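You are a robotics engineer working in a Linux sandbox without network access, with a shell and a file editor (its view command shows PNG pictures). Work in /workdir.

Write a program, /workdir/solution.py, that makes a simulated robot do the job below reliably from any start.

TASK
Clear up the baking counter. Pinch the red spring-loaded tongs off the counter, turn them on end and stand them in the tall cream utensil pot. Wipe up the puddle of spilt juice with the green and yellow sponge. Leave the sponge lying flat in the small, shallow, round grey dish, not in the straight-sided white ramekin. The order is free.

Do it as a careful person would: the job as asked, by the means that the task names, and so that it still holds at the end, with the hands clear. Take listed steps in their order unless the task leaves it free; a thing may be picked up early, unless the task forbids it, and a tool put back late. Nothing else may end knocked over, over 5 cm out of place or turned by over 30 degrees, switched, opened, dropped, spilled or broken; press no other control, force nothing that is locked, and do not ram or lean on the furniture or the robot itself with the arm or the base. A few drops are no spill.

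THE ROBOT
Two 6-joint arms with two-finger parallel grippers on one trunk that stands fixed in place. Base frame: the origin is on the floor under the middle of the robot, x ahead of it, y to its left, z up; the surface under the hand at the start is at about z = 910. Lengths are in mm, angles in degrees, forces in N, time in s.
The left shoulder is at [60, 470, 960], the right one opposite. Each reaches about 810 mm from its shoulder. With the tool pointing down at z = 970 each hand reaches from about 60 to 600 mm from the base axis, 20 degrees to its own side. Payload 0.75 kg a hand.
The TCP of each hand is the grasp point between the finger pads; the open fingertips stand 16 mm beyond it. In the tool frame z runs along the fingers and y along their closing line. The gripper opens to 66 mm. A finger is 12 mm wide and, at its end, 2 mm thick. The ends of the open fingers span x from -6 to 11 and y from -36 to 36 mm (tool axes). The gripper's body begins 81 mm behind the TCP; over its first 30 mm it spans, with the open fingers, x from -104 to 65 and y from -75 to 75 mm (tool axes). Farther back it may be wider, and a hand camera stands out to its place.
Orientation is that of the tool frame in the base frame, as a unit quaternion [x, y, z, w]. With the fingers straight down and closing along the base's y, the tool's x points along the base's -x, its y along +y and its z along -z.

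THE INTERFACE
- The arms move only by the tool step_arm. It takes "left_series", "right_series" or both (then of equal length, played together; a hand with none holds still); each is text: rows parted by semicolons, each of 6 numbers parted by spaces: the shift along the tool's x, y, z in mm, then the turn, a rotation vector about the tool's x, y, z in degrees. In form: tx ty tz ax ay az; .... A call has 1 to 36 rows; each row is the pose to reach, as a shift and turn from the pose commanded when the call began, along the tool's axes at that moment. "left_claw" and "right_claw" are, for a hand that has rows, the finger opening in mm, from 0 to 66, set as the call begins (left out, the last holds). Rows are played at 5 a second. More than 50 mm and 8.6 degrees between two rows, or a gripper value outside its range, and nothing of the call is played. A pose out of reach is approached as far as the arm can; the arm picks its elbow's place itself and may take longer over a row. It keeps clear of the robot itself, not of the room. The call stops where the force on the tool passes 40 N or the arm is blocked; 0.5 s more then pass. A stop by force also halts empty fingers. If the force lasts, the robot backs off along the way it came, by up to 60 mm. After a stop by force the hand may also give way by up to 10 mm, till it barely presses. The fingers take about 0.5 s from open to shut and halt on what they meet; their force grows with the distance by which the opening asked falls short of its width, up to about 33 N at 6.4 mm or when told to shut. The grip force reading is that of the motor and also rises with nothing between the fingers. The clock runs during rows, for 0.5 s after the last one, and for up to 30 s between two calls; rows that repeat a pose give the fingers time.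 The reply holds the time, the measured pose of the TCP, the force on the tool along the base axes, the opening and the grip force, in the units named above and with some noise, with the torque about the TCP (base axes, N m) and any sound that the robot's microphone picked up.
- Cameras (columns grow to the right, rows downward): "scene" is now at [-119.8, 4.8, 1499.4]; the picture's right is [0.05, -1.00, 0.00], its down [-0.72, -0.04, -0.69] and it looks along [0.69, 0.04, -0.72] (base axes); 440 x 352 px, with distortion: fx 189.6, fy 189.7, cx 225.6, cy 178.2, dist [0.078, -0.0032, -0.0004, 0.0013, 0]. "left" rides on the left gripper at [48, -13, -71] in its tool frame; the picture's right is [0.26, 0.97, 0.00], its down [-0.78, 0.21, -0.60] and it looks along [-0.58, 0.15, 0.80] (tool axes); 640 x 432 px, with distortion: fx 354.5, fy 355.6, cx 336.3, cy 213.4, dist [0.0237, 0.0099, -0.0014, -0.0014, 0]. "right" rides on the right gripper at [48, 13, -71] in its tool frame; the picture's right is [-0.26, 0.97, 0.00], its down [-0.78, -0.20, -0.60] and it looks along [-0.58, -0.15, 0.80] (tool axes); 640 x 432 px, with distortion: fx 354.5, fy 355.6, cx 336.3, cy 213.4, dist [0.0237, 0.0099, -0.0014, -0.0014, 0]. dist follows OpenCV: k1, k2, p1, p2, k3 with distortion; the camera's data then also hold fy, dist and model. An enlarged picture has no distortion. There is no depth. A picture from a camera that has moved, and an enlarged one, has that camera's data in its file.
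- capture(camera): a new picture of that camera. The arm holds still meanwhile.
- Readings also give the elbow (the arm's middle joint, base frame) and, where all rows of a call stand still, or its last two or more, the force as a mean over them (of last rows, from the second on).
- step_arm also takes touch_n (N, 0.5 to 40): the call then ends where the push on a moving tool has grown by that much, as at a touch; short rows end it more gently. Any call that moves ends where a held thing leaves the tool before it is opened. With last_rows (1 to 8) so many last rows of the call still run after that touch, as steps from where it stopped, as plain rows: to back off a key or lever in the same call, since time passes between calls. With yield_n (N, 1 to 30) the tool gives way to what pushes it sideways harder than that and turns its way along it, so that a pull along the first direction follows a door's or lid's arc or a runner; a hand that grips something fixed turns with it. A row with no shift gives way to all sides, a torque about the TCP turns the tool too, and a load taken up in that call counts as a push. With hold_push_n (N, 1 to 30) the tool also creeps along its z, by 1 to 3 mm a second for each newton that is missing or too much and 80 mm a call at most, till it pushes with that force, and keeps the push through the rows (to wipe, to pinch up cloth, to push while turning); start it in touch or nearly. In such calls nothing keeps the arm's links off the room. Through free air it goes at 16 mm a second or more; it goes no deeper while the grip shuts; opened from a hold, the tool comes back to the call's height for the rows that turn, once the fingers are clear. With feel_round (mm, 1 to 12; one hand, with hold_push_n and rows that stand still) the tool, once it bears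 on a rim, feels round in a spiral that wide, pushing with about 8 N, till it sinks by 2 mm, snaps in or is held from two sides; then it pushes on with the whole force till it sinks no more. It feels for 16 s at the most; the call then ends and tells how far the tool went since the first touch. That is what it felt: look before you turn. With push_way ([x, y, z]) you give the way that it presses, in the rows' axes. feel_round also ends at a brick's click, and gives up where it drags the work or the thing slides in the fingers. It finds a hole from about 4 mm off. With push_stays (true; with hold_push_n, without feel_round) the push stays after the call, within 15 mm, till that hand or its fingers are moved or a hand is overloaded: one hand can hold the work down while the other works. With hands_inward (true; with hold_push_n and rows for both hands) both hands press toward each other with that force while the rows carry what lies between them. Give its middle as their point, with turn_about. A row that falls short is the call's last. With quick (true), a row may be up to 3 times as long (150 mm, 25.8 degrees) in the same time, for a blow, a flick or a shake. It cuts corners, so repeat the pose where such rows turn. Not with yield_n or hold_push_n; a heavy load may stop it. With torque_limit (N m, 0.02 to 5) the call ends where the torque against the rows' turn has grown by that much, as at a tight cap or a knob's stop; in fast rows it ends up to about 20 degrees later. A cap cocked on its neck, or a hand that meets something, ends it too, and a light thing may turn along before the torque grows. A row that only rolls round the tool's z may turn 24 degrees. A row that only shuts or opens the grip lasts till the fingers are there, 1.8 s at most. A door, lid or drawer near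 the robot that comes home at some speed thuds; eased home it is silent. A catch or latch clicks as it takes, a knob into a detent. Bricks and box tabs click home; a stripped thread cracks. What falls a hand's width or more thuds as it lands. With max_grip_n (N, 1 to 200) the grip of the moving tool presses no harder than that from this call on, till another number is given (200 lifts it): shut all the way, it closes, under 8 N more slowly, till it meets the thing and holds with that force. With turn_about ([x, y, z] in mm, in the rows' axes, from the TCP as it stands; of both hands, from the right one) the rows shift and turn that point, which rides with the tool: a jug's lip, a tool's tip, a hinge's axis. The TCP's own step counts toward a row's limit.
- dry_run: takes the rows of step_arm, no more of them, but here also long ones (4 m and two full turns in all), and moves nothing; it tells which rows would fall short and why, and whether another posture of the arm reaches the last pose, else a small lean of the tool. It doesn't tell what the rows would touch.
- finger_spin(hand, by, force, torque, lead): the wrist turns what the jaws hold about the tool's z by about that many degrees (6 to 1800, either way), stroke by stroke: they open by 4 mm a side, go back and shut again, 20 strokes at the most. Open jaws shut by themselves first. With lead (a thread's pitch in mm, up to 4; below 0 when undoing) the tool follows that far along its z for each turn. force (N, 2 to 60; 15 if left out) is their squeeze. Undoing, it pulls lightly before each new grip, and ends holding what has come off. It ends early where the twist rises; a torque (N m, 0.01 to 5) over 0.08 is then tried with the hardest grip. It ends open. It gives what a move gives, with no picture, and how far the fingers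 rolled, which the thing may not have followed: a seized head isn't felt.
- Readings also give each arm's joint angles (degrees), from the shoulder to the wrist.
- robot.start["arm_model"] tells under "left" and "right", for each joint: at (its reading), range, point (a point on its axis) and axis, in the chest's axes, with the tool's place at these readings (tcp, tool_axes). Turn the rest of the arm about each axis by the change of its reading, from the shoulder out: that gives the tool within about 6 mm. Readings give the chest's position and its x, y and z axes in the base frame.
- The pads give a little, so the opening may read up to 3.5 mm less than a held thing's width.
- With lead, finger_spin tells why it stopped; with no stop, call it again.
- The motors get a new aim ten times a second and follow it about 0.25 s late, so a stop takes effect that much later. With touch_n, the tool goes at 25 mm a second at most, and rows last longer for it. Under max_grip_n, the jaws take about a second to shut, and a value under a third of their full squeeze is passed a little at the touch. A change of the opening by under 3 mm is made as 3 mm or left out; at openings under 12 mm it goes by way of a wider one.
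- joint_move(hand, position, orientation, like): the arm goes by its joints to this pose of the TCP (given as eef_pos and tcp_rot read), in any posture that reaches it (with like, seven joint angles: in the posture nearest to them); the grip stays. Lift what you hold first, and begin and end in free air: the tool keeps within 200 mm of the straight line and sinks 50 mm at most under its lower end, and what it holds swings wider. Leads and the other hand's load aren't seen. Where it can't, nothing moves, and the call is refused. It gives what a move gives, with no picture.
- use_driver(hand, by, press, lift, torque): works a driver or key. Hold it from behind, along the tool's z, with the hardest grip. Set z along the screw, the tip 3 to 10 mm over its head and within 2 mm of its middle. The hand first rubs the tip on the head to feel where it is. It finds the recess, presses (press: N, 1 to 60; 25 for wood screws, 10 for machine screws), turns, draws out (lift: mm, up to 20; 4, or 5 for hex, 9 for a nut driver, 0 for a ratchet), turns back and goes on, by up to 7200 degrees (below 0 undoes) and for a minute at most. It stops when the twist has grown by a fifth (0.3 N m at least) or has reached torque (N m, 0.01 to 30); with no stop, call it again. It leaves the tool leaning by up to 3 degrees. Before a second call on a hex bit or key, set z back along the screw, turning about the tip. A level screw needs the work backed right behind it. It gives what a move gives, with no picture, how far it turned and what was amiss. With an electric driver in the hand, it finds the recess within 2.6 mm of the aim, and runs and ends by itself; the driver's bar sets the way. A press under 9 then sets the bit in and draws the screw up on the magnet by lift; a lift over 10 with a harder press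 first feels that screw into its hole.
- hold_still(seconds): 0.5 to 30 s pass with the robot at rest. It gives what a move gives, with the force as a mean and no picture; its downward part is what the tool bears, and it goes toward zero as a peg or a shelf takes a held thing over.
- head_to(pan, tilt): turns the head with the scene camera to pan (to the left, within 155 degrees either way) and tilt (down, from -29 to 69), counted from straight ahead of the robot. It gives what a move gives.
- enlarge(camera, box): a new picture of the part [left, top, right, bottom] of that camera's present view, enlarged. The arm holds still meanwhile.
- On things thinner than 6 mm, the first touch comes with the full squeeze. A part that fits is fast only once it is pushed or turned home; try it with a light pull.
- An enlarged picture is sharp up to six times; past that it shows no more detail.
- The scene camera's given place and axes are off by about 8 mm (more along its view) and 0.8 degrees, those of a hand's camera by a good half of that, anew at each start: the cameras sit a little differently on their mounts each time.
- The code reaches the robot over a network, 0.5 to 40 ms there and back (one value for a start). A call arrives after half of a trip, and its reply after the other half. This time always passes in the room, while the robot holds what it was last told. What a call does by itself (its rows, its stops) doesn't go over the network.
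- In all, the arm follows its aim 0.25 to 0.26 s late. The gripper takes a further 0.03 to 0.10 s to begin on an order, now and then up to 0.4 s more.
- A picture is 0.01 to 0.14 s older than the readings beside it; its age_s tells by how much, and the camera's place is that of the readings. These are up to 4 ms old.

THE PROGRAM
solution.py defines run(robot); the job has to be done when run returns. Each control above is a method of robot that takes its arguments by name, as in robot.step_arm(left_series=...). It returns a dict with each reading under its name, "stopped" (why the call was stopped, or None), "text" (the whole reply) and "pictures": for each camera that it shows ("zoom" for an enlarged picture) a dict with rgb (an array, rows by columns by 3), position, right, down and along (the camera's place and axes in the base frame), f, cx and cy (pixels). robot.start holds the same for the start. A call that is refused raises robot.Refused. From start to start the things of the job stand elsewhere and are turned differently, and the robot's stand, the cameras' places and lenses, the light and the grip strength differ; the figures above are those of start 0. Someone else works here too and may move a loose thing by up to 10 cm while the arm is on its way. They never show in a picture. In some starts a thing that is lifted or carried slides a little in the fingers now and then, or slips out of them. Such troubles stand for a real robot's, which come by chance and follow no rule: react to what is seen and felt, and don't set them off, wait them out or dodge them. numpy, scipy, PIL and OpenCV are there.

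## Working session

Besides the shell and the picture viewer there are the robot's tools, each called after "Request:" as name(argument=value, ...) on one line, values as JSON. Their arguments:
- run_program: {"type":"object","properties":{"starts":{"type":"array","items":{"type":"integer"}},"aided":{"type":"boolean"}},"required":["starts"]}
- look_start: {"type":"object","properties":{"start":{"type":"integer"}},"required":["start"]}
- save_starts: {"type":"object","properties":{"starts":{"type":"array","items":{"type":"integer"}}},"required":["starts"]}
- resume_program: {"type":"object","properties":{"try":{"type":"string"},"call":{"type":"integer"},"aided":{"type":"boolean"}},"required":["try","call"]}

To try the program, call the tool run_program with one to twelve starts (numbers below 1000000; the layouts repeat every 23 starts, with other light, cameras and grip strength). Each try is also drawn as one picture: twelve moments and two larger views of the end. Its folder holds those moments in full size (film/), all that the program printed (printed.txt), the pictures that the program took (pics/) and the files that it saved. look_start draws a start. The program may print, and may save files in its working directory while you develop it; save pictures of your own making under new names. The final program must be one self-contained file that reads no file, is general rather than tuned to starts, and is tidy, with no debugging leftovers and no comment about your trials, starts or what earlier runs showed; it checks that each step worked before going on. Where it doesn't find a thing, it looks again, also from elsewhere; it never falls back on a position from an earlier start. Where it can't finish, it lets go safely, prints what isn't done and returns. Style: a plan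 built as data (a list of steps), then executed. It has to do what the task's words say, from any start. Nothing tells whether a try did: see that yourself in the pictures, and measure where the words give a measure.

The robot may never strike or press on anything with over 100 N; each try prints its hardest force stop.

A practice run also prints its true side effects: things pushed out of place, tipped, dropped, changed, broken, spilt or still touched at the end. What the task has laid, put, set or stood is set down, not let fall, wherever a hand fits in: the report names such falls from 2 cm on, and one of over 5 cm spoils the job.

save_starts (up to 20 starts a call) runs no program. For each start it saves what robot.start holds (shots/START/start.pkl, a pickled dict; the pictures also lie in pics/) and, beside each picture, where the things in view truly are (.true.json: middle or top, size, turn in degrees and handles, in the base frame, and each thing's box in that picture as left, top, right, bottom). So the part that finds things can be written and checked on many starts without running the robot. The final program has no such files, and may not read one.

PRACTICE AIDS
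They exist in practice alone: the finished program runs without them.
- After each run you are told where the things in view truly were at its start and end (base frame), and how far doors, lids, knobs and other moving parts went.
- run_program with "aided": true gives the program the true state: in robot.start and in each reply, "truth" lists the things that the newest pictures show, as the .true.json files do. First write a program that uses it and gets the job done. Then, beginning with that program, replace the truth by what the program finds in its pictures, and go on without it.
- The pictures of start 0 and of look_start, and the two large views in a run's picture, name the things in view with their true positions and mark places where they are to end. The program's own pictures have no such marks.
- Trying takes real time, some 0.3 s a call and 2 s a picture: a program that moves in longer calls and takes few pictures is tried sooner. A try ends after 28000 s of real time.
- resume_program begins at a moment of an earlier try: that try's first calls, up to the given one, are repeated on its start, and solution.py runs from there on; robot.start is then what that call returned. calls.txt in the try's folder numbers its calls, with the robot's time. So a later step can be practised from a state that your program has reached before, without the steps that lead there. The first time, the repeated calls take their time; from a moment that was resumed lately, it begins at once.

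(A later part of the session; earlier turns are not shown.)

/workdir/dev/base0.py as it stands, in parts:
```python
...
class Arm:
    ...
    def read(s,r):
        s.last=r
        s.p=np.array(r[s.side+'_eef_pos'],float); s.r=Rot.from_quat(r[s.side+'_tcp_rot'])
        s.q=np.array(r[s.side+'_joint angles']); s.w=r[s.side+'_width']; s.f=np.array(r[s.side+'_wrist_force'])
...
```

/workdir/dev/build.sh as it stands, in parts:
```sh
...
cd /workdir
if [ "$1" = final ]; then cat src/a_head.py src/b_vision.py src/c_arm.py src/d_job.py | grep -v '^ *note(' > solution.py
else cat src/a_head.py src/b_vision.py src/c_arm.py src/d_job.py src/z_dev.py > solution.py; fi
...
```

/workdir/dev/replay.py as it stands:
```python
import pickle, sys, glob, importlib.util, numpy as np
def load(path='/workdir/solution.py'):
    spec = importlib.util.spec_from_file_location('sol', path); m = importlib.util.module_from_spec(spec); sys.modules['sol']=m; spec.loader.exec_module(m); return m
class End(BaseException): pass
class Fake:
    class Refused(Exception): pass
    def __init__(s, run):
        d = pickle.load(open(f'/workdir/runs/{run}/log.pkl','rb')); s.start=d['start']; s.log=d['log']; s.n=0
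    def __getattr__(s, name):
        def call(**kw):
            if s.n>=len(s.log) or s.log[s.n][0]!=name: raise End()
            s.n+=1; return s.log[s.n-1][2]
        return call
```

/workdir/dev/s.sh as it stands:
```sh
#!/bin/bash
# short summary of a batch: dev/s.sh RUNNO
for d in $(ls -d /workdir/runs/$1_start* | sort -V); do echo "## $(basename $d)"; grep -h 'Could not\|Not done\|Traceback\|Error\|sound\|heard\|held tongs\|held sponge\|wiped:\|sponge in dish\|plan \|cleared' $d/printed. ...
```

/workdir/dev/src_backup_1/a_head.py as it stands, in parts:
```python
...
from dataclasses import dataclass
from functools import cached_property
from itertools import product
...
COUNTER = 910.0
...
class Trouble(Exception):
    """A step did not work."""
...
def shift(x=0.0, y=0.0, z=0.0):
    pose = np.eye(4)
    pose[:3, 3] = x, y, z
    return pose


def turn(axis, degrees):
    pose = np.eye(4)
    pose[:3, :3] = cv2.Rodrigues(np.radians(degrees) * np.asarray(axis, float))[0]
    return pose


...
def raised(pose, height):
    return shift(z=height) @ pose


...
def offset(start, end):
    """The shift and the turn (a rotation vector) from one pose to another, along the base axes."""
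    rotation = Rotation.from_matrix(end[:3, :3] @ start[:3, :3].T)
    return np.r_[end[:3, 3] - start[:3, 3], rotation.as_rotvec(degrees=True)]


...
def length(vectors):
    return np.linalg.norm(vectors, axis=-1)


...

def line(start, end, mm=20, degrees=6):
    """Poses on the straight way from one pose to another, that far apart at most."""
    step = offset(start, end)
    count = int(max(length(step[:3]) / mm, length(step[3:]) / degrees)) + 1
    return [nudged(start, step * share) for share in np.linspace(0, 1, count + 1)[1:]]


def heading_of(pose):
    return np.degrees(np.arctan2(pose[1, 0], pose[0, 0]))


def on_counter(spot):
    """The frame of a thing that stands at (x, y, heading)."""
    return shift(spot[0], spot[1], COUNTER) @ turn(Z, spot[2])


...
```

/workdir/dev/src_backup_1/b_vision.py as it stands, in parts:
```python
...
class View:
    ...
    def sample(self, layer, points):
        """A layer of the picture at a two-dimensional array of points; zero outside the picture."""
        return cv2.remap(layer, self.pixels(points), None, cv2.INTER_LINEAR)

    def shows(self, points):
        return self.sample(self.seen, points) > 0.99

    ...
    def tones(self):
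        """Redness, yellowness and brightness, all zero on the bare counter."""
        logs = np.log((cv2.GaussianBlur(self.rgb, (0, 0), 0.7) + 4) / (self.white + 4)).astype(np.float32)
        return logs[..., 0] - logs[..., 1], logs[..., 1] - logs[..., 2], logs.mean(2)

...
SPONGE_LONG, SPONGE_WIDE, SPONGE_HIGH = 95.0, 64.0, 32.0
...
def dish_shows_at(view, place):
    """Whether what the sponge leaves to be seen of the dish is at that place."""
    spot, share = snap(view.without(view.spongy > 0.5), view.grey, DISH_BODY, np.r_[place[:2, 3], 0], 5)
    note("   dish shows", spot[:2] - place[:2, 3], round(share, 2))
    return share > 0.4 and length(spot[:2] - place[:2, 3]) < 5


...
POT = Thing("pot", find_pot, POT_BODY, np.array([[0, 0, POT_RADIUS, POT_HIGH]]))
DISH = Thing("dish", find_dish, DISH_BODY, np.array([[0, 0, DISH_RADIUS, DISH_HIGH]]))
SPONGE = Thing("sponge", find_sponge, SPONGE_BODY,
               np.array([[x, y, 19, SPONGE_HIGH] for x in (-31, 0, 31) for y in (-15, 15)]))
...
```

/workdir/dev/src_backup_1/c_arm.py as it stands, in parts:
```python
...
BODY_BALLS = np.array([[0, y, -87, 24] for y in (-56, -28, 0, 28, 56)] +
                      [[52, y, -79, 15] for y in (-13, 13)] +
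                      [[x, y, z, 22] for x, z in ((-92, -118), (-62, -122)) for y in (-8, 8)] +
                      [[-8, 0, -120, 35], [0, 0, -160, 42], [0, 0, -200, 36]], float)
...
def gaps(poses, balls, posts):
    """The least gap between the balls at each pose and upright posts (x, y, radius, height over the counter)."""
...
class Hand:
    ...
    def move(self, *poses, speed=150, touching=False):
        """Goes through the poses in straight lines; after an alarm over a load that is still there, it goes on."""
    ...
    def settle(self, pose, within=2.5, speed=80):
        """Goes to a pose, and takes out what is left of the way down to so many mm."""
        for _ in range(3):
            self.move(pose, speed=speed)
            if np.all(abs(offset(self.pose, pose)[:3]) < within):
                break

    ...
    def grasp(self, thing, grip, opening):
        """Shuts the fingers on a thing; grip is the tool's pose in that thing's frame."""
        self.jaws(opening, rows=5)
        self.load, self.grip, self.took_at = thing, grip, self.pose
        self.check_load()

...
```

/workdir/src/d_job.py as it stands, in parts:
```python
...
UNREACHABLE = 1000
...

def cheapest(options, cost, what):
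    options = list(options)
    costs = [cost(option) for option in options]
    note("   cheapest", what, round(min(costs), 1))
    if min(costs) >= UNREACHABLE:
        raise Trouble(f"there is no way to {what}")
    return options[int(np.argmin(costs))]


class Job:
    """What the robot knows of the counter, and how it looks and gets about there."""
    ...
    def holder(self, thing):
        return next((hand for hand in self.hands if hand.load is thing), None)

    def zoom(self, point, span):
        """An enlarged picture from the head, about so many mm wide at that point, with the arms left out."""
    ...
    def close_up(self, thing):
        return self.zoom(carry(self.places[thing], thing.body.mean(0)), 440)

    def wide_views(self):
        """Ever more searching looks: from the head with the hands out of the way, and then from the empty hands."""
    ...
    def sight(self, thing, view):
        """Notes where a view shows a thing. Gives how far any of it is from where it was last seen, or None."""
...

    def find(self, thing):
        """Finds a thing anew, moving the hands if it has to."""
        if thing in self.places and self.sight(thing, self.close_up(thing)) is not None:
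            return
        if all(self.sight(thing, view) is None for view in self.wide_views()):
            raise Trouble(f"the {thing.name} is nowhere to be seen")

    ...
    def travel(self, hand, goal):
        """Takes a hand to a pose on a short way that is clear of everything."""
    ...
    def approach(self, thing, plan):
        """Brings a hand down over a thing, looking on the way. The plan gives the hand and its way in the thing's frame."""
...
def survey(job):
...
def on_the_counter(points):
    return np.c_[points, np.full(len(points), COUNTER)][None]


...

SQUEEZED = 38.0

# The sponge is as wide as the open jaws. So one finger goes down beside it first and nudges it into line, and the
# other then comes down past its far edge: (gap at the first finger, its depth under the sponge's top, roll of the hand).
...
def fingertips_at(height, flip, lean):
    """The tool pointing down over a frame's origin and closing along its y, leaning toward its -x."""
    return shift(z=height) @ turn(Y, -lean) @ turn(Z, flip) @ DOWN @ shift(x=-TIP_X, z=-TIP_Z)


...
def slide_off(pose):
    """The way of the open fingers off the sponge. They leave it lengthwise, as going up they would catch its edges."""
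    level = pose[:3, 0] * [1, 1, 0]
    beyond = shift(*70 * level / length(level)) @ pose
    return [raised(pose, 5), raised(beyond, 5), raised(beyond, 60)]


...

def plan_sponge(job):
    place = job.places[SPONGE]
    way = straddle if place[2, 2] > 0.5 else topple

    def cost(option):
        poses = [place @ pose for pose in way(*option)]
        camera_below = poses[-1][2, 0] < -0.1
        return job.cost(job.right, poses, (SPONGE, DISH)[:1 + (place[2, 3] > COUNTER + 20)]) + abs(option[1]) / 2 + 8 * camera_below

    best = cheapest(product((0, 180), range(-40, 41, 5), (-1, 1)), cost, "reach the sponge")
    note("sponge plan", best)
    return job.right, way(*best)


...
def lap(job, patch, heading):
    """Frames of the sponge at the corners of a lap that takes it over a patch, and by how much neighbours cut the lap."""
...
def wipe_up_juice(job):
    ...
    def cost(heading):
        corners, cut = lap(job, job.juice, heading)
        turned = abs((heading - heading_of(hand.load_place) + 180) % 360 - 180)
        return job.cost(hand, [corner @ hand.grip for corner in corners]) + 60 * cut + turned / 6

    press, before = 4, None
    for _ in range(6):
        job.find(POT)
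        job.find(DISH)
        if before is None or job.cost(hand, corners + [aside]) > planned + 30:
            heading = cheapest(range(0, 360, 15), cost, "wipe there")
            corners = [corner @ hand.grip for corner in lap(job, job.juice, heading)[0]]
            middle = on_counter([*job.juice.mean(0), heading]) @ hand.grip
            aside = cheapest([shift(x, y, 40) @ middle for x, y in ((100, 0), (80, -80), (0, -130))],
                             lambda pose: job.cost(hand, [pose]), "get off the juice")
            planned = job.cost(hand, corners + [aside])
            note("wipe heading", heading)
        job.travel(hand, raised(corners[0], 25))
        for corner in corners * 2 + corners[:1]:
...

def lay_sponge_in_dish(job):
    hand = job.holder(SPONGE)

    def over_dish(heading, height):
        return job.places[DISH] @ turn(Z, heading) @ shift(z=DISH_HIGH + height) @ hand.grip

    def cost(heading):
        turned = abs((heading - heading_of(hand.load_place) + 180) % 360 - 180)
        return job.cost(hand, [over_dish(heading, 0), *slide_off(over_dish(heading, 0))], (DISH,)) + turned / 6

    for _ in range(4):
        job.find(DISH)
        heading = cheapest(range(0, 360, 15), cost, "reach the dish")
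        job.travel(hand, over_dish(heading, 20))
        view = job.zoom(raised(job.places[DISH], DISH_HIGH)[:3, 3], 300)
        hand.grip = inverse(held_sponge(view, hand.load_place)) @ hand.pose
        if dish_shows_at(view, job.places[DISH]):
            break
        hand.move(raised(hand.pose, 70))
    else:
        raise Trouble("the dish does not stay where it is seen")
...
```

```bash
cd /workdir && python3 - <<'EOF'
p='src/d_job.py'
s=open(p).read()
old=s[s.index("def plan_sponge(job):"):s.index("def lay_sponge_in_dish(job):")]
new='''def lap(job, heading):
    """Frames of the sponge at the corners of a lap over the juice, and by how much its neighbours cut the lap."""
    axes = turn(Z, heading)[:2, :2]
    local = job.juice @ axes
    middle = on_counter([*axes @ (local.max(0) + local.min(0)) / 2, heading])
    reach = np.maximum(np.ptp(local, axis=0) / 2 + 16 - [SPONGE_LONG / 2, SQUEEZED / 2], [5, 22])
    balls, posts = np.c_[SPONGE.posts[:, :2], np.zeros(6), SPONGE.posts[:, 2]], job.posts((SPONGE,))
    corners, cut = [], 0
    for corner in ((-1, -1), (-1, 1), (1, 1), (1, -1)):
        shares = np.linspace(1, 0.4, 7)
        frames = [middle @ shift(*reach * corner * share) for share in shares]
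        best = np.argmax(np.minimum(gaps(frames, balls, posts), 6) + shares)
        corners.append(frames[best])
        cut += 1 - shares[best]
    return corners, cut


def wiping_costs(job, laps, grip, place):
    """How ill each of the laps suits the hand with that grip on the sponge, coming from that place."""
    return [job.cost(job.right, [corner @ grip for corner in corners], (SPONGE,)) + 60 * cut + twist(place, corners[0]) / 6
            for corners, cut in laps]


def plan_sponge(job):
    """The hand leans as reach demands, and so that it will keep off the things beside the juice."""
    place = job.places[SPONGE]
    way = straddle if place[2, 2] > 0.5 else topple
    laps = [lap(job, heading) for heading in HEADINGS if job.juice is not None and not job.wiped]

    @cache
    def later_cost(flip, lean):
        return min(wiping_costs(job, laps, fingertips_at(10, flip, lean), place), default=0)

    def cost(option):
        flip, lean, _ = option
        poses = [place @ pose for pose in way(*option)]
        camera_below = poses[-1][2, 0] < -0.1
        cost = job.cost(job.right, poses, (SPONGE, DISH)[:1 + (place[2, 3] > COUNTER + 20)]) + abs(lean) / 2 + 8 * camera_below
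        return cost if cost >= UNREACHABLE else cost + min(later_cost(flip, lean), 300)

    best = cheapest(product((0, 180), range(-40, 41, 5), (-1, 1)), cost, "reach the sponge")
    note("sponge plan", best)
    return job.right, way(*best)


def pick_up_sponge(job):
    hand, way = job.approach(SPONGE, plan_sponge)
    place = job.places[SPONGE]
    for pose in way:
        hand.settle(place @ pose, within=4, speed=40)
    if place[2, 2] < 0.5:
        raise Trouble("the sponge stood on its side")
    hand.grasp(SPONGE, shift(y=-way[-1][1, 3]) @ way[-1], SQUEEZED)
    hand.grip = raised(hand.grip, hand.pose[2, 3] - (place @ way[-1])[2, 3])
    hand.move(raised(hand.pose, 25), speed=60)


def plan_wiping(job, hand):
    """The poses of the best lap, and a pose beside it from which the head sees the wiped place."""
    laps = [lap(job, heading) for heading in HEADINGS]
    costs = wiping_costs(job, laps, hand.grip, hand.load_place)
    corners, _ = laps[cheapest(range(len(laps)), costs.__getitem__, "wipe there")]
    middle = on_counter([*job.juice.mean(0), heading_of(corners[0])]) @ hand.grip
    aside = cheapest([shift(x, y, 40) @ middle for x, y in ((100, 0), (80, -80), (0, -130))],
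                     lambda pose: job.cost(hand, [pose]), "get off the juice")
    note("wipe heading", heading_of(corners[0]), "cut", _, "body gap", gaps([corner @ hand.grip for corner in corners], BODY_BALLS, job.posts(())).min())
    return [corner @ hand.grip for corner in corners], aside


def wipe_up_juice(job):
    """Wipes till the juice is gone and a further round leaves the place no paler."""
    hand = job.holder(SPONGE)
    if job.juice is None:
        job.juice = next((juice for juice in map(find_juice, job.wide_views()) if juice is not None), None)
    if job.juice is None:
        raise Trouble("the juice is nowhere to be seen")
    points = on_the_counter(job.juice)
    press, before = 4, None
    for _ in range(6):
        for thing in (POT, DISH):
            job.glance(thing)
        corners, aside = plan_wiping(job, hand)
        job.travel(hand, raised(corners[0], 25))
        for corner in corners * 2 + corners[:1]:
            hand.move(raised(corner, -press), speed=80, touching=True)
        hand.move(raised(hand.pose, 25), speed=80)
        job.travel(hand, aside)
        view = job.zoom(points[0].mean(0), 260)
        shown = view.shows(points)
        if shown.mean() < 0.8:
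            raise Trouble("the wiped place is hidden")
        tint = view.sample(cv2.GaussianBlur(view.tones[1], (0, 0), 4), points)
        wet = np.mean(view.sample(cv2.GaussianBlur(view.juicy, (0, 0), 1.5), points)[shown] > 0.5)
        note("wiped: wet", round(wet, 3), "paler", None if before is None else np.percentile((before - tint)[shown], [5, 50, 95]) * 100)
        if wet < 0.02 and before is not None and np.percentile((before - tint)[shown], 90) < 0.03:
            job.wiped = True
            return
        press, before = min(press + 3 * (wet >= 0.02), 10), tint
    raise Trouble("juice is left on the counter")


'''
s=s.replace(old,new)
s=s.replace('''SQUEEZED = 38.0
''','''SQUEEZED = 38.0
HEADINGS = range(0, 360, 15)
''')
s=s.replace('''        turned = abs((heading - heading_of(hand.load_place) + 180) % 360 - 180)
        return job.cost(hand, [over_dish(heading, 0), *slide_off(over_dish(heading, 0))], (DISH,)) + turned / 6''','''        pose = over_dish(heading, 0)
        return job.cost(hand, [pose, *slide_off(pose)], (DISH,)) + twist(hand.pose, pose) / 6''')
s=s.replace('''cheapest(range(0, 360, 15), cost, "reach the dish")''','''cheapest(HEADINGS, cost, "reach the dish")''')
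s=s.replace('''    def find(self, thing):
        """Finds a thing anew, moving the hands if it has to."""
        if thing in self.places and self.sight(thing, self.close_up(thing)) is not None:
            return
        if all(self.sight(thing, view) is None for view in self.wide_views()):
''','''    def glance(self, thing):
        """Whether the head sees a thing near where it was last seen."""
        return thing in self.places and self.sight(thing, self.close_up(thing)) is not None

    def find(self, thing):
        """Finds a thing anew, moving the hands if it has to."""
        if not self.glance(thing) and all(self.sight(thing, view) is None for view in self.wide_views()):
''')
s=s.replace('''        job.find(DISH)
        job.find(SPONGE)
        job.laid''','''        job.glance(DISH)
        job.find(SPONGE)
        job.laid''')
open(p,'w').write(s)
p='src/a_head.py'
s=open(p).read()
s=s.replace("from functools import cached_property","from functools import cache, cached_property")
s=s.replace('''def line(start, end''','''def twist(start, end):
    return length(offset(start, end)[3:])


def line(start, end''')
open(p,'w').write(s)
p='src/b_vision.py'
s=open(p).read()
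s=s.replace("return share > 0.4 and length(spot[:2] - place[:2, 3]) < 5","return share > 0.3 and length(spot[:2] - place[:2, 3]) < 5")
open(p,'w').write(s)
EOF
bash dev/build.sh; python3 --version
cat > /tmp/r2.py <<'EOF'
import sys,time,glob,os; sys.path.insert(0,'/workdir/dev')
from replay import *
S=load(); 
def note(*a):
    if a[0] in ('sponge plan','wipe heading') or 'cheapest' in a[0]: print(*[round(x,1) if isinstance(x,float) else x for x in a],end=' | ')
S.note=note
for run in sys.argv[1:]:
    f=Fake(os.path.basename(run)); job=S.Job(f); S.survey(job)
    print(os.path.basename(run), 'juice-pot gap', round(S.length(job.juice-job.places[S.POT][:2,3]).min()-55), 'dish', round(S.length(job.juice-job.places[S.DISH][:2,3]).min()-45), end=' ')
    t=time.time(); hand,way=S.plan_sponge(job); t=time.time()-t
    hand.load=S.SPONGE; hand.grip=S.shift(y=-way[-1][1,3])@way[-1]; hand.read=job.places[S.SPONGE]@way[-1]
    S.plan_wiping(job,hand); print(round(t,1))
EOF
python3 /tmp/r2.py runs/015_start* runs/027_start* 2>&1 | sed 's/   cheapest//g'
```

```text
Python 3.13.15
015_start1 juice-pot gap 77 dish 85  reach the sponge 3.6 | sponge plan (180, 5, 1) |  wipe there 0.2 |  get off the juice 0.0 | wipe heading 90.0 cut 0.0 body gap 37.9 | 0.6
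015_start2 juice-pot gap 59 dish 101  reach the sponge 19.1 | sponge plan (180, 10, -1) |  wipe there 12.0 |  get off the juice 0.0 | wipe heading 75.0 cut 0.0 body gap 28.3 | 0.3
015_start3 juice-pot gap 37 dish 104  reach the sponge 6.4 | sponge plan (180, 10, 1) |  wipe there 5.5 |  get off the juice 0.0 | wipe heading 90.0 cut 0.0 body gap 22.0 | 0.6
015_start4 juice-pot gap 56 dish 68  reach the sponge 1.3 | sponge plan (180, 0, 1) |  wipe there 1.3 |  get off the juice 0.0 | wipe heading 90.0 cut 0.0 body gap 21.8 | 0.5
015_start5 juice-pot gap 83 dish 77  reach the sponge 0.5 | sponge plan (180, 0, 1) |  wipe there 0.1 |  get off the juice 0.0 | wipe heading 90.0 cut 0.0 body gap 34.7 | 0.4
015_start6 juice-pot gap 53 dish 93  reach the sponge 5.5 | sponge plan (180, 10, 1) |  wipe there 1.4 |  get off the juice 0.0 | wipe heading 90.0 cut 0.0 body gap 26.0 | 0.6
027_start10 juice-pot gap 88 dish 179  reach the sponge 6.3 | sponge plan (180, 10, -1) |  wipe there 0.6 |  get off the juice 0.0 | wipe heading 0.0 cut 0.0 body gap 30.0 | 0.3
027_start11 juice-pot gap 77 dish 110  reach the sponge 28.1 | sponge plan (180, 0, -1) |  wipe there 0.1 |  get off the juice 0.0 | wipe heading 0.0 cut 0.0 body gap 28.1 | 0.7
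027_start12 juice-pot gap 27 dish 90  reach the sponge 10.3 | sponge plan (180, 15, 1) |  wipe there 36.4 |  get off the juice 0.0 | wipe heading 90.0 cut 0.0 body gap 21.4 | 0.4
027_start13 juice-pot gap 80 dish 85  reach the sponge 8.1 | sponge plan (180, 15, 1) |  wipe there 0.3 |  get off the juice 0.0 | wipe heading 90.0 cut 0.0 body gap 62.3 | 0.3
027_start4 juice-pot gap 56 dish 68  reach the sponge 1.3 | sponge plan (180, 0, 1) |  wipe there 1.3 |  get off the juice 0.0 | wipe heading 90.0 cut 0.0 body gap 21.7 | 0.5
027_start7 juice-pot gap 103 dish 157  reach the sponge 0.3 | sponge plan (180, 0, 1) |  wipe there 0.3 |  get off the juice 0.0 | wipe heading 90.0 cut 0.0 body gap 58.1 | 0.6
027_start8 juice-pot gap 131 dish 80  reach the sponge 0.4 | sponge plan (0, 0, -1) |  wipe there 0.4 |  get off the juice 0.0 | wipe heading 0.0 cut 0.0 body gap 59.2 | 0.5
027_start9 juice-pot gap 62 dish 51  reach the sponge 5.7 | sponge plan (180, 10, 1) |  wipe there 0.7 |  get off the juice 0.0 | wipe heading 90.0 cut 0.0 body gap 40.8 | 0.5
```

Request:
run_program(starts=[12,14,15,16,17,18], aided=true)

```text
start 12: the program ran to its end; ended at 124 s after 98 calls; force stops 0; side effects: none; picture: runs/028_start12/film.png
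truly, at the start (base frame, mm): tongs middle [310.0, 276.0, 924.0], turned 41.0 degrees; utensil pot middle [343.0, -12.0, 975.0], turned -3.0 degrees; sponge middle [470.0, -151.0, 926.0]; soap dish middle [446.0, -268.0, 926.0], turned -174.0 degrees; egg steamer lid middle [426.0, -630.0, 1024.0], turned to -0.0 degrees (shut 0.0, open 95.0); egg steamer switch middle [327.0, -618.0, 937.0], turned to 0.0 degrees (shut 0.0, open 16.0); egg steamer middle [431.0, -630.0, 949.0], turned -90.0 degrees; orange half middle [575.0, -425.0, 931.0], turned -90.0 degrees; stand mixer beater middle [660.0, 450.0, 1041.0], turned to 0.0 degrees (shut 0.0, open 180.0); mixer bowl middle [660.0, 432.0, 1026.0], turned -90.0 degrees; orange half middle [595.0, -345.0, 931.0], turned -90.0 degrees; flat plate middle [605.0, -390.0, 912.0], turned -90.0 degrees; juice glass middle [630.0, -560.0, 953.0], turned -90.0 degrees; orange half middle [650.0, -400.0, 931.0], turned -90.0 degrees; egg middle [568.0, -212.0, 934.0], turned -176.0 degrees; stand mixer head middle [741.0, 450.0, 1196.0], turned to -0.0 degrees (shut 0.0, open 50.0)
truly, at the end (base frame, mm): tongs middle [324.0, -8.0, 1049.0], turned -164.0 degrees; utensil pot middle [343.0, -12.0, 975.0], turned -3.0 degrees; sponge middle [446.0, -265.0, 958.0]; soap dish middle [446.0, -268.0, 926.0], turned -174.0 degrees; egg steamer switch middle [327.0, -618.0, 937.0], turned to 0.0 degrees (shut 0.0, open 16.0); egg steamer lid middle [426.0, -630.0, 1024.0], turned to -0.0 degrees (shut 0.0, open 95.0); egg steamer middle [431.0, -630.0, 949.0], turned -90.0 degrees; orange half middle [575.0, -425.0, 931.0], turned -90.0 degrees; orange half middle [595.0, -345.0, 931.0], turned -90.0 degrees; flat plate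 middle [605.0, -390.0, 912.0], turned -90.0 degrees; egg middle [568.0, -212.0, 934.0], turned -176.0 degrees; stand mixer beater middle [660.0, 450.0, 1041.0], turned to 0.0 degrees (shut 0.0, open 180.0); mixer bowl middle [660.0, 432.0, 1026.0], turned -90.0 degrees; scone ring drawer middle [457.0, -290.0, 755.0], slid to 0.0 (shut 0.0, open 359.0); kitchen scale tare button middle [544.0, 115.0, 929.0], slid to -0.0 (shut 0.0, open 2.0); utensil drawer middle [457.0, 270.0, 755.0], slid to 0.0 (shut 0.0, open 359.0)
truly, parts that move: egg steamer lid turns from 0 (shut) to 95 (open) degrees: -0 at the start, -0 to -0 on the way, -0 at the end; egg steamer switch turns from 0 (shut) to 16 (open) degrees: 0 at the start, 0 to 0 on the way, 0 at the end; stand mixer beater turns from 0 (shut) to 180 (open) degrees: 0 at the start, 0 to 0 on the way, 0 at the end; stand mixer head turns from 0 (shut) to 50 (open) degrees: -0 at the start, -0 to -0 on the way, -0 at the end; scone ring drawer slides from 0 (shut) to 359 (open) mm: 0 at the start, 0 to 0 on the way, 0 at the end; kitchen scale tare button slides from 0 (shut) to 2 (open) mm: -0 at the start, -0 to -0 on the way, -0 at the end; utensil drawer slides from 0 (shut) to 359 (open) mm: 0 at the start, 0 to 0 on the way, 0 at the end

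start 14: the program ran to its end; ended at 129 s after 101 calls; force stops 0; side effects: none; picture: runs/028_start14/film.png
truly, at the start (base frame, mm): tongs middle [385.0, 236.0, 925.0], turned 97.0 degrees; utensil pot middle [408.0, -45.0, 975.0], turned 5.0 degrees; sponge middle [471.0, -189.0, 926.0]; soap dish middle [395.0, -329.0, 926.0], turned -70.0 degrees; egg steamer lid middle [426.0, -680.0, 1024.0], turned to -0.0 degrees (shut 0.0, open 95.0); egg steamer switch middle [327.0, -668.0, 937.0], turned to 0.0 degrees (shut 0.0, open 16.0); egg steamer middle [431.0, -680.0, 949.0], turned -90.0 degrees; orange half middle [575.0, -475.0, 931.0], turned -90.0 degrees; orange half middle [595.0, -395.0, 931.0], turned -90.0 degrees; stand mixer beater middle [660.0, 400.0, 1041.0], turned to 0.0 degrees (shut 0.0, open 180.0); flat plate middle [605.0, -440.0, 912.0], turned -90.0 degrees; mixer bowl middle [660.0, 382.0, 1026.0], turned -90.0 degrees; egg middle [568.0, -262.0, 934.0], turned -176.0 degrees; juice glass middle [630.0, -610.0, 953.0], turned -90.0 degrees; orange half middle [650.0, -450.0, 931.0], turned -90.0 degrees; egg middle [567.0, -205.0, 934.0], turned 147.0 degrees
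truly, at the end (base frame, mm): tongs middle [399.0, -45.0, 1049.0], turned 158.0 degrees; utensil pot middle [408.0, -45.0, 975.0], turned 5.0 degrees; sponge middle [450.0, -316.0, 958.0]; soap dish middle [449.0, -316.0, 926.0], turned -69.0 degrees; egg steamer lid middle [426.0, -680.0, 1024.0], turned to -0.0 degrees (shut 0.0, open 95.0); egg steamer switch middle [327.0, -668.0, 937.0], turned to 0.0 degrees (shut 0.0, open 16.0); orange half middle [575.0, -475.0, 931.0], turned -90.0 degrees; egg middle [568.0, -262.0, 934.0], turned -176.0 degrees; orange half middle [595.0, -395.0, 931.0], turned -90.0 degrees; egg steamer middle [431.0, -680.0, 949.0], turned -90.0 degrees; stand mixer beater middle [660.0, 400.0, 1041.0], turned to 0.0 degrees (shut 0.0, open 180.0); egg middle [567.0, -205.0, 934.0], turned 147.0 degrees; flat plate middle [605.0, -440.0, 912.0], turned -90.0 degrees; mixer bowl middle [660.0, 382.0, 1026.0], turned -90.0 degrees; egg dish middle [585.0, -231.0, 921.0], turned -90.0 degrees; egg middle [618.0, -265.0, 934.0], turned 158.0 degrees
truly, parts that move: egg steamer lid turns from 0 (shut) to 95 (open) degrees: -0 at the start, -0 to -0 on the way, -0 at the end; egg steamer switch turns from 0 (shut) to 16 (open) degrees: 0 at the start, 0 to 0 on the way, 0 at the end; stand mixer beater turns from 0 (shut) to 180 (open) degrees: 0 at the start, 0 to 0 on the way, 0 at the end; scone ring drawer slides from 0 (shut) to 359 (open) mm: 0 at the start, 0 to 0 on the way, 0 at the end; kitchen scale tare button slides from 0 (shut) to 2 (open) mm: -0 at the start, -0 to -0 on the way, -0 at the end; tea towel drawer slides from 0 (shut) to 359 (open) mm: 0 at the start, 0 to 0 on the way, 0 at the end; utensil drawer slides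 from 0 (shut) to 359 (open) mm: 0 at the start, 0 to 0 on the way, 0 at the end

start 15: the program ran to its end; ended at 141 s after 107 calls; force stops 0; side effects: none; picture: runs/028_start15/film.png
truly, at the start (base frame, mm): tongs middle [386.0, 321.0, 925.0], turned 128.0 degrees; utensil pot middle [348.0, 105.0, 975.0], turned 70.0 degrees; sponge middle [452.0, -125.0, 926.0]; soap dish middle [448.0, -339.0, 926.0], turned -164.0 degrees; egg steamer lid middle [426.0, -580.0, 1024.0], turned to -0.0 degrees (shut 0.0, open 95.0); egg steamer switch middle [327.0, -568.0, 937.0], turned to 0.0 degrees (shut 0.0, open 16.0); egg steamer middle [431.0, -580.0, 949.0], turned -90.0 degrees; orange half middle [575.0, -375.0, 931.0], turned -90.0 degrees; stand mixer beater middle [660.0, 500.0, 1041.0], turned to 0.0 degrees (shut 0.0, open 180.0); mixer bowl middle [660.0, 482.0, 1026.0], turned -90.0 degrees; juice glass middle [630.0, -510.0, 953.0], turned -90.0 degrees; flat plate middle [605.0, -340.0, 912.0], turned -90.0 degrees; orange half middle [595.0, -295.0, 931.0], turned -90.0 degrees; orange half middle [650.0, -350.0, 931.0], turned -90.0 degrees; stand mixer head middle [741.0, 500.0, 1196.0], turned to -0.0 degrees (shut 0.0, open 50.0)
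truly, at the end (base frame, mm): tongs middle [315.0, 126.0, 1049.0], turned -45.0 degrees; utensil pot middle [348.0, 105.0, 975.0], turned 70.0 degrees; sponge middle [451.0, -335.0, 958.0]; soap dish middle [448.0, -339.0, 926.0], turned -164.0 degrees; egg steamer switch middle [327.0, -568.0, 937.0], turned to 0.0 degrees (shut 0.0, open 16.0); egg steamer lid middle [426.0, -580.0, 1024.0], turned to -0.0 degrees (shut 0.0, open 95.0); egg steamer middle [431.0, -580.0, 949.0], turned -90.0 degrees; orange half middle [575.0, -375.0, 931.0], turned -90.0 degrees; orange half middle [595.0, -295.0, 931.0], turned -90.0 degrees; stand mixer beater middle [660.0, 500.0, 1041.0], turned to 0.0 degrees (shut 0.0, open 180.0); flat plate middle [605.0, -340.0, 912.0], turned -90.0 degrees; mixer bowl middle [660.0, 482.0, 1026.0], turned -90.0 degrees; kitchen scale tare button middle [544.0, 165.0, 929.0], slid to -0.0 (shut 0.0, open 2.0); juice glass middle [630.0, -510.0, 953.0], turned -90.0 degrees; utensil drawer middle [457.0, 320.0, 755.0], slid to 0.0 (shut 0.0, open 359.0); egg middle [568.0, -162.0, 934.0], turned -176.0 degrees
truly, parts that move: egg steamer lid turns from 0 (shut) to 95 (open) degrees: -0 at the start, -0 to -0 on the way, -0 at the end; egg steamer switch turns from 0 (shut) to 16 (open) degrees: 0 at the start, 0 to 0 on the way, 0 at the end; stand mixer beater turns from 0 (shut) to 180 (open) degrees: 0 at the start, 0 to 0 on the way, 0 at the end; stand mixer head turns from 0 (shut) to 50 (open) degrees: -0 at the start, -0 to -0 on the way, -0 at the end; scone ring drawer slides from 0 (shut) to 359 (open) mm: 0 at the start, 0 to 0 on the way, 0 at the end; kitchen scale tare button slides from 0 (shut) to 2 (open) mm: -0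 at the start, -0 to -0 on the way, -0 at the end; utensil drawer slides from 0 (shut) to 359 (open) mm: 0 at the start, 0 to 0 on the way, 0 at the end

start 16: the program ran to its end; ended at 123 s after 95 calls; force stops 0; side effects: none; picture: runs/028_start16/film.png
truly, at the start (base frame, mm): tongs middle [371.0, 273.0, 925.0], turned -21.0 degrees; utensil pot middle [377.0, 97.0, 975.0], turned -69.0 degrees; sponge middle [450.0, -70.0, 926.0]; soap dish middle [307.0, -319.0, 926.0], turned 45.0 degrees; egg steamer lid middle [426.0, -580.0, 1024.0], turned to -0.0 degrees (shut 0.0, open 95.0); egg steamer switch middle [327.0, -568.0, 937.0], turned to 0.0 degrees (shut 0.0, open 16.0); egg steamer middle [431.0, -580.0, 949.0], turned -90.0 degrees; orange half middle [575.0, -375.0, 931.0], turned -90.0 degrees; stand mixer beater middle [660.0, 500.0, 1041.0], turned to 0.0 degrees (shut 0.0, open 180.0); mixer bowl middle [660.0, 482.0, 1026.0], turned -90.0 degrees; juice glass middle [630.0, -510.0, 953.0], turned -90.0 degrees; flat plate middle [605.0, -340.0, 912.0], turned -90.0 degrees; orange half middle [595.0, -295.0, 931.0], turned -90.0 degrees; orange half middle [650.0, -350.0, 931.0], turned -90.0 degrees; stand mixer head middle [741.0, 500.0, 1196.0], turned to -0.0 degrees (shut 0.0, open 50.0)
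truly, at the end (base frame, mm): tongs middle [366.0, 93.0, 1049.0], turned 162.0 degrees; utensil pot middle [377.0, 97.0, 975.0], turned -69.0 degrees; sponge middle [302.0, -313.0, 958.0]; soap dish middle [307.0, -319.0, 926.0], turned 45.0 degrees; egg steamer lid middle [426.0, -580.0, 1024.0], turned to -0.0 degrees (shut 0.0, open 95.0); egg steamer switch middle [327.0, -568.0, 937.0], turned to 0.0 degrees (shut 0.0, open 16.0); egg steamer middle [431.0, -580.0, 949.0], turned -90.0 degrees; orange half middle [575.0, -375.0, 931.0], turned -90.0 degrees; orange half middle [595.0, -295.0, 931.0], turned -90.0 degrees; stand mixer beater middle [660.0, 500.0, 1041.0], turned to 0.0 degrees (shut 0.0, open 180.0); mixer bowl middle [660.0, 482.0, 1026.0], turned -90.0 degrees; flat plate middle [605.0, -340.0, 912.0], turned -90.0 degrees; kitchen scale tare button middle [544.0, 165.0, 929.0], slid to -0.0 (shut 0.0, open 2.0); juice glass middle [630.0, -510.0, 953.0], turned -90.0 degrees; egg middle [568.0, -162.0, 934.0], turned -176.0 degrees; orange half middle [650.0, -350.0, 931.0], turned -90.0 degrees
truly, parts that move: egg steamer lid turns from 0 (shut) to 95 (open) degrees: -0 at the start, -0 to -0 on the way, -0 at the end; egg steamer switch turns from 0 (shut) to 16 (open) degrees: 0 at the start, 0 to 0 on the way, 0 at the end; stand mixer beater turns from 0 (shut) to 180 (open) degrees: 0 at the start, 0 to 0 on the way, 0 at the end; stand mixer head turns from 0 (shut) to 50 (open) degrees: -0 at the start, -0 to -0 on the way, -0 at the end; kitchen scale tare button slides from 0 (shut) to 2 (open) mm: -0 at the start, -0 to -0 on the way, -0 at the end; scone ring drawer slides from 0 (shut) to 359 (open) mm: 0 at the start, 0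 to 0 on the way, 0 at the end; utensil drawer slides from 0 (shut) to 359 (open) mm: 0 at the start, 0 to 0 on the way, 0 at the end

start 17: the program ran to its end; ended at 126 s after 96 calls; force stops 0; side effects: none; picture: runs/028_start17/film.png
truly, at the start (base frame, mm): tongs middle [353.0, 172.0, 925.0], turned 88.0 degrees; utensil pot middle [449.0, -34.0, 975.0], turned 178.0 degrees; sponge middle [494.0, -198.0, 926.0]; soap dish middle [420.0, -434.0, 926.0], turned 62.0 degrees; egg steamer lid middle [476.0, -680.0, 1024.0], turned to -0.0 degrees (shut 0.0, open 95.0); egg steamer switch middle [377.0, -668.0, 937.0], turned to 0.0 degrees (shut 0.0, open 16.0); egg steamer middle [481.0, -680.0, 949.0], turned -90.0 degrees; orange half middle [625.0, -475.0, 931.0], turned -90.0 degrees; orange half middle [645.0, -395.0, 931.0], turned -90.0 degrees; stand mixer beater middle [710.0, 400.0, 1041.0], turned to 0.0 degrees (shut 0.0, open 180.0); flat plate middle [655.0, -440.0, 912.0], turned -90.0 degrees; mixer bowl middle [710.0, 382.0, 1026.0], turned -90.0 degrees; egg middle [618.0, -262.0, 934.0], turned -176.0 degrees
truly, at the end (base frame, mm): tongs middle [440.0, -34.0, 1049.0], turned 50.0 degrees; utensil pot middle [449.0, -34.0, 975.0], turned 178.0 degrees; sponge middle [423.0, -437.0, 958.0]; soap dish middle [420.0, -434.0, 926.0], turned 62.0 degrees; egg steamer switch middle [377.0, -668.0, 937.0], turned to 0.0 degrees (shut 0.0, open 16.0); egg steamer lid middle [476.0, -680.0, 1024.0], turned to -0.0 degrees (shut 0.0, open 95.0); egg steamer middle [481.0, -680.0, 949.0], turned -90.0 degrees; orange half middle [625.0, -475.0, 931.0], turned -90.0 degrees; egg middle [618.0, -262.0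, 934.0], turned -176.0 degrees; orange half middle [645.0, -395.0, 931.0], turned -90.0 degrees; flat plate middle [655.0, -440.0, 912.0], turned -90.0 degrees; stand mixer beater middle [710.0, 400.0, 1041.0], turned to 0.0 degrees (shut 0.0, open 180.0); egg middle [617.0, -205.0, 934.0], turned 147.0 degrees
truly, parts that move: egg steamer lid turns from 0 (shut) to 95 (open) degrees: -0 at the start, -0 to -0 on the way, -0 at the end; egg steamer switch turns from 0 (shut) to 16 (open) degrees: 0 at the start, 0 to 0 on the way, 0 at the end; stand mixer beater turns from 0 (shut) to 180 (open) degrees: 0 at the start, 0 to 0 on the way, 0 at the end; scone ring drawer slides from 0 (shut) to 359 (open) mm: 0 at the start, 0 to 0 on the way, 0 at the end; kitchen scale tare button slides from 0 (shut) to 2 (open) mm: -0 at the start, -0 to -0 on the way, -0 at the end; tea towel drawer slides from 0 (shut) to 359 (open) mm: 0 at the start, 0 to 0 on the way, 0 at the end; utensil drawer slides from 0 (shut) to 359 (open) mm: 0 at the start, 0 to 0 on the way, 0 at the end

start 18: the program ran to its end; ended at 134 s after 101 calls; force stops 0; side effects: none; picture: runs/028_start18/film.png
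truly, at the start (base frame, mm): tongs middle [372.0, 312.0, 925.0], turned 34.0 degrees; utensil pot middle [398.0, 69.0, 975.0], turned -14.0 degrees; sponge middle [476.0, -167.0, 926.0]; soap dish middle [382.0, -276.0, 926.0], turned -176.0 degrees; egg steamer lid middle [476.0, -580.0, 1024.0], turned to -0.0 degrees (shut 0.0, open 95.0); egg steamer switch middle [377.0, -568.0, 937.0], turned to 0.0 degrees (shut 0.0, open 16.0); egg steamer middle [481.0, -580.0, 949.0], turned -90.0 degrees; orange half middle [625.0, -375.0, 931.0], turned -90.0 degrees; stand mixer beater middle [710.0, 500.0, 1041.0], turned to 0.0 degrees (shut 0.0, open 180.0); mixer bowl middle [710.0, 482.0, 1026.0], turned -90.0 degrees; juice glass middle [680.0, -510.0, 953.0], turned -90.0 degrees; orange half middle [645.0, -295.0, 931.0], turned -90.0 degrees; flat plate middle [655.0, -340.0, 912.0], turned -90.0 degrees
truly, at the end (base frame, mm): tongs middle [390.0, 64.0, 1049.0], turned -167.0 degrees; utensil pot middle [399.0, 69.0, 975.0], turned -14.0 degrees; sponge middle [380.0, -273.0, 958.0]; soap dish middle [382.0, -276.0, 926.0], turned -176.0 degrees; egg steamer switch middle [377.0, -568.0, 937.0], turned to 0.0 degrees (shut 0.0, open 16.0); egg steamer lid middle [476.0, -580.0, 1024.0], turned to -0.0 degrees (shut 0.0, open 95.0); egg steamer middle [481.0, -580.0, 949.0], turned -90.0 degrees; orange half middle [625.0, -375.0, 931.0], turned -90.0 degrees; orange half middle [645.0, -295.0, 931.0], turned -90.0 degrees; kitchen scale tare button middle [594.0, 165.0, 929.0], slid to -0.0 (shut 0.0, open 2.0)
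truly, parts that move: egg steamer lid turns from 0 (shut) to 95 (open) degrees: -0 at the start, -0 to -0 on the way, -0 at the end; egg steamer switch turns from 0 (shut) to 16 (open) degrees: 0 at the start, 0 to 0 on the way, 0 at the end; stand mixer beater turns from 0 (shut) to 180 (open) degrees: 0 at the start, 0 to 0 on the way, 0 at the end; scone ring drawer slides from 0 (shut) to 359 (open) mm: 0 at the start, 0 to 0 on the way, 0 at the end; tea towel drawer slides from 0 (shut) to 359 (open) mm: 0 at the start, 0 to 0 on the way, 0 at the end; kitchen scale tare button slides from 0 (shut) to 2 (open) mm: -0 at the start, -0 to -0 on the way, -0 at the end; utensil drawer slides from 0 (shut) to 359 (open) mm: 0 at the start, 0 to 0 on the way, 0 at the end
```

```bash
cd /workdir && bash dev/s.sh 028; grep -h "wipe heading" runs/028_*/printed.txt | awk 'NR%2==1'
```

```text
## 028_start12
sponge plan (180, 15, 1)|wiped: wet 0.0 paler None|wiped: wet 0.0 paler [0.6 1.1 1.8]| held sponge [-2.5 1.6 -3.5] 0.71|sponge in dish [ 0.7 2.8 31. ]|tongs plan left 0 15| held tongs [ 9. -17. 1.] 0.84| held tongs [-1. 0. 0.] 0.87|sponge in dish [-0. 2.9 31. ]|The counter is cleared.|
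## 028_start14
sponge plan (180, 5, 1)|wiped: wet 0.0 paler None|wiped: wet 0.0 paler [0.6 1.6 2.5]| held sponge [-3.7 3.6 -5.7] 0.72| held sponge [-0.8 -0.7 -0.4] 0.81|sponge in dish [ 3.2 0.9 31. ]|tongs plan left 0 8| held tongs [ 5. -7. 0.5] 0.76|sponge in dish [ 1.3 0.4 31. ]|The counter is cleared.|
## 028_start15
sponge plan (180, 0, 1)|wiped: wet 0.0 paler None|wiped: wet 0.0 paler [0.5 1.3 2.1]| held sponge [-4. -3.5 -2. ] 0.74|sponge in dish [ 4.2 2.2 31. ]|tongs plan left 0 8|tongs plan left 0 -10| held tongs [ 28. -10. 0.5] 0.82| held tongs [-3. 2. -0.5] 0.82|sponge in dish [ 3.8 4.1 31. ]|The counter is cleared.|
## 028_start16
sponge plan (180, 0, 1)|wiped: wet 0.0 paler None|wiped: wet 0.0 paler [0.9 1.6 2.5]| held sponge [-0.5 7.8 -5.1] 0.75|sponge in dish [-4.2 6.8 31. ]|tongs plan left 0 15| held tongs [-15. 6. -1.] 0.79|sponge in dish [-4.5 6.7 31. ]|The counter is cleared.|
## 028_start17
sponge plan (180, 0, 1)|wiped: wet 0.0 paler None|wiped: wet 0.0 paler [0.1 1.1 2.3]| held sponge [-0.1 2.1 -1.8] 0.74|sponge in dish [ 3. -2.8 31. ]|tongs plan left 0 8| held tongs [1. 2. 0.] 0.84|sponge in dish [ 3.2 -2.7 31. ]|The counter is cleared.|
## 028_start18
sponge plan (0, -10, -1)|wiped: wet 0.0 paler None|wiped: wet 0.0 paler [-0.1 1. 2. ]| held sponge [-2.5 1.3 -3. ] 0.79|sponge in dish [-1.2 2.8 31. ]|tongs plan left 0 15|tongs plan left 0 15| held tongs [-14. 3. -5.] 0.77|sponge in dish [-1.3 2.6 31. ]|The counter is cleared.|
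wipe heading 90.0 cut 0.0 body gap 21.49732056893606
wipe heading 75.0 cut 0.0 body gap 31.306010557400455
wipe heading 90.0 cut 0.0 body gap 64.18301214216623
wipe heading 90.0 cut 0.0 body gap 52.94417237373217
wipe heading 90.0 cut 0.0 body gap 25.621073991867163
wipe heading -45.000000000000014 cut 0.0 body gap 26.073357131460654
```

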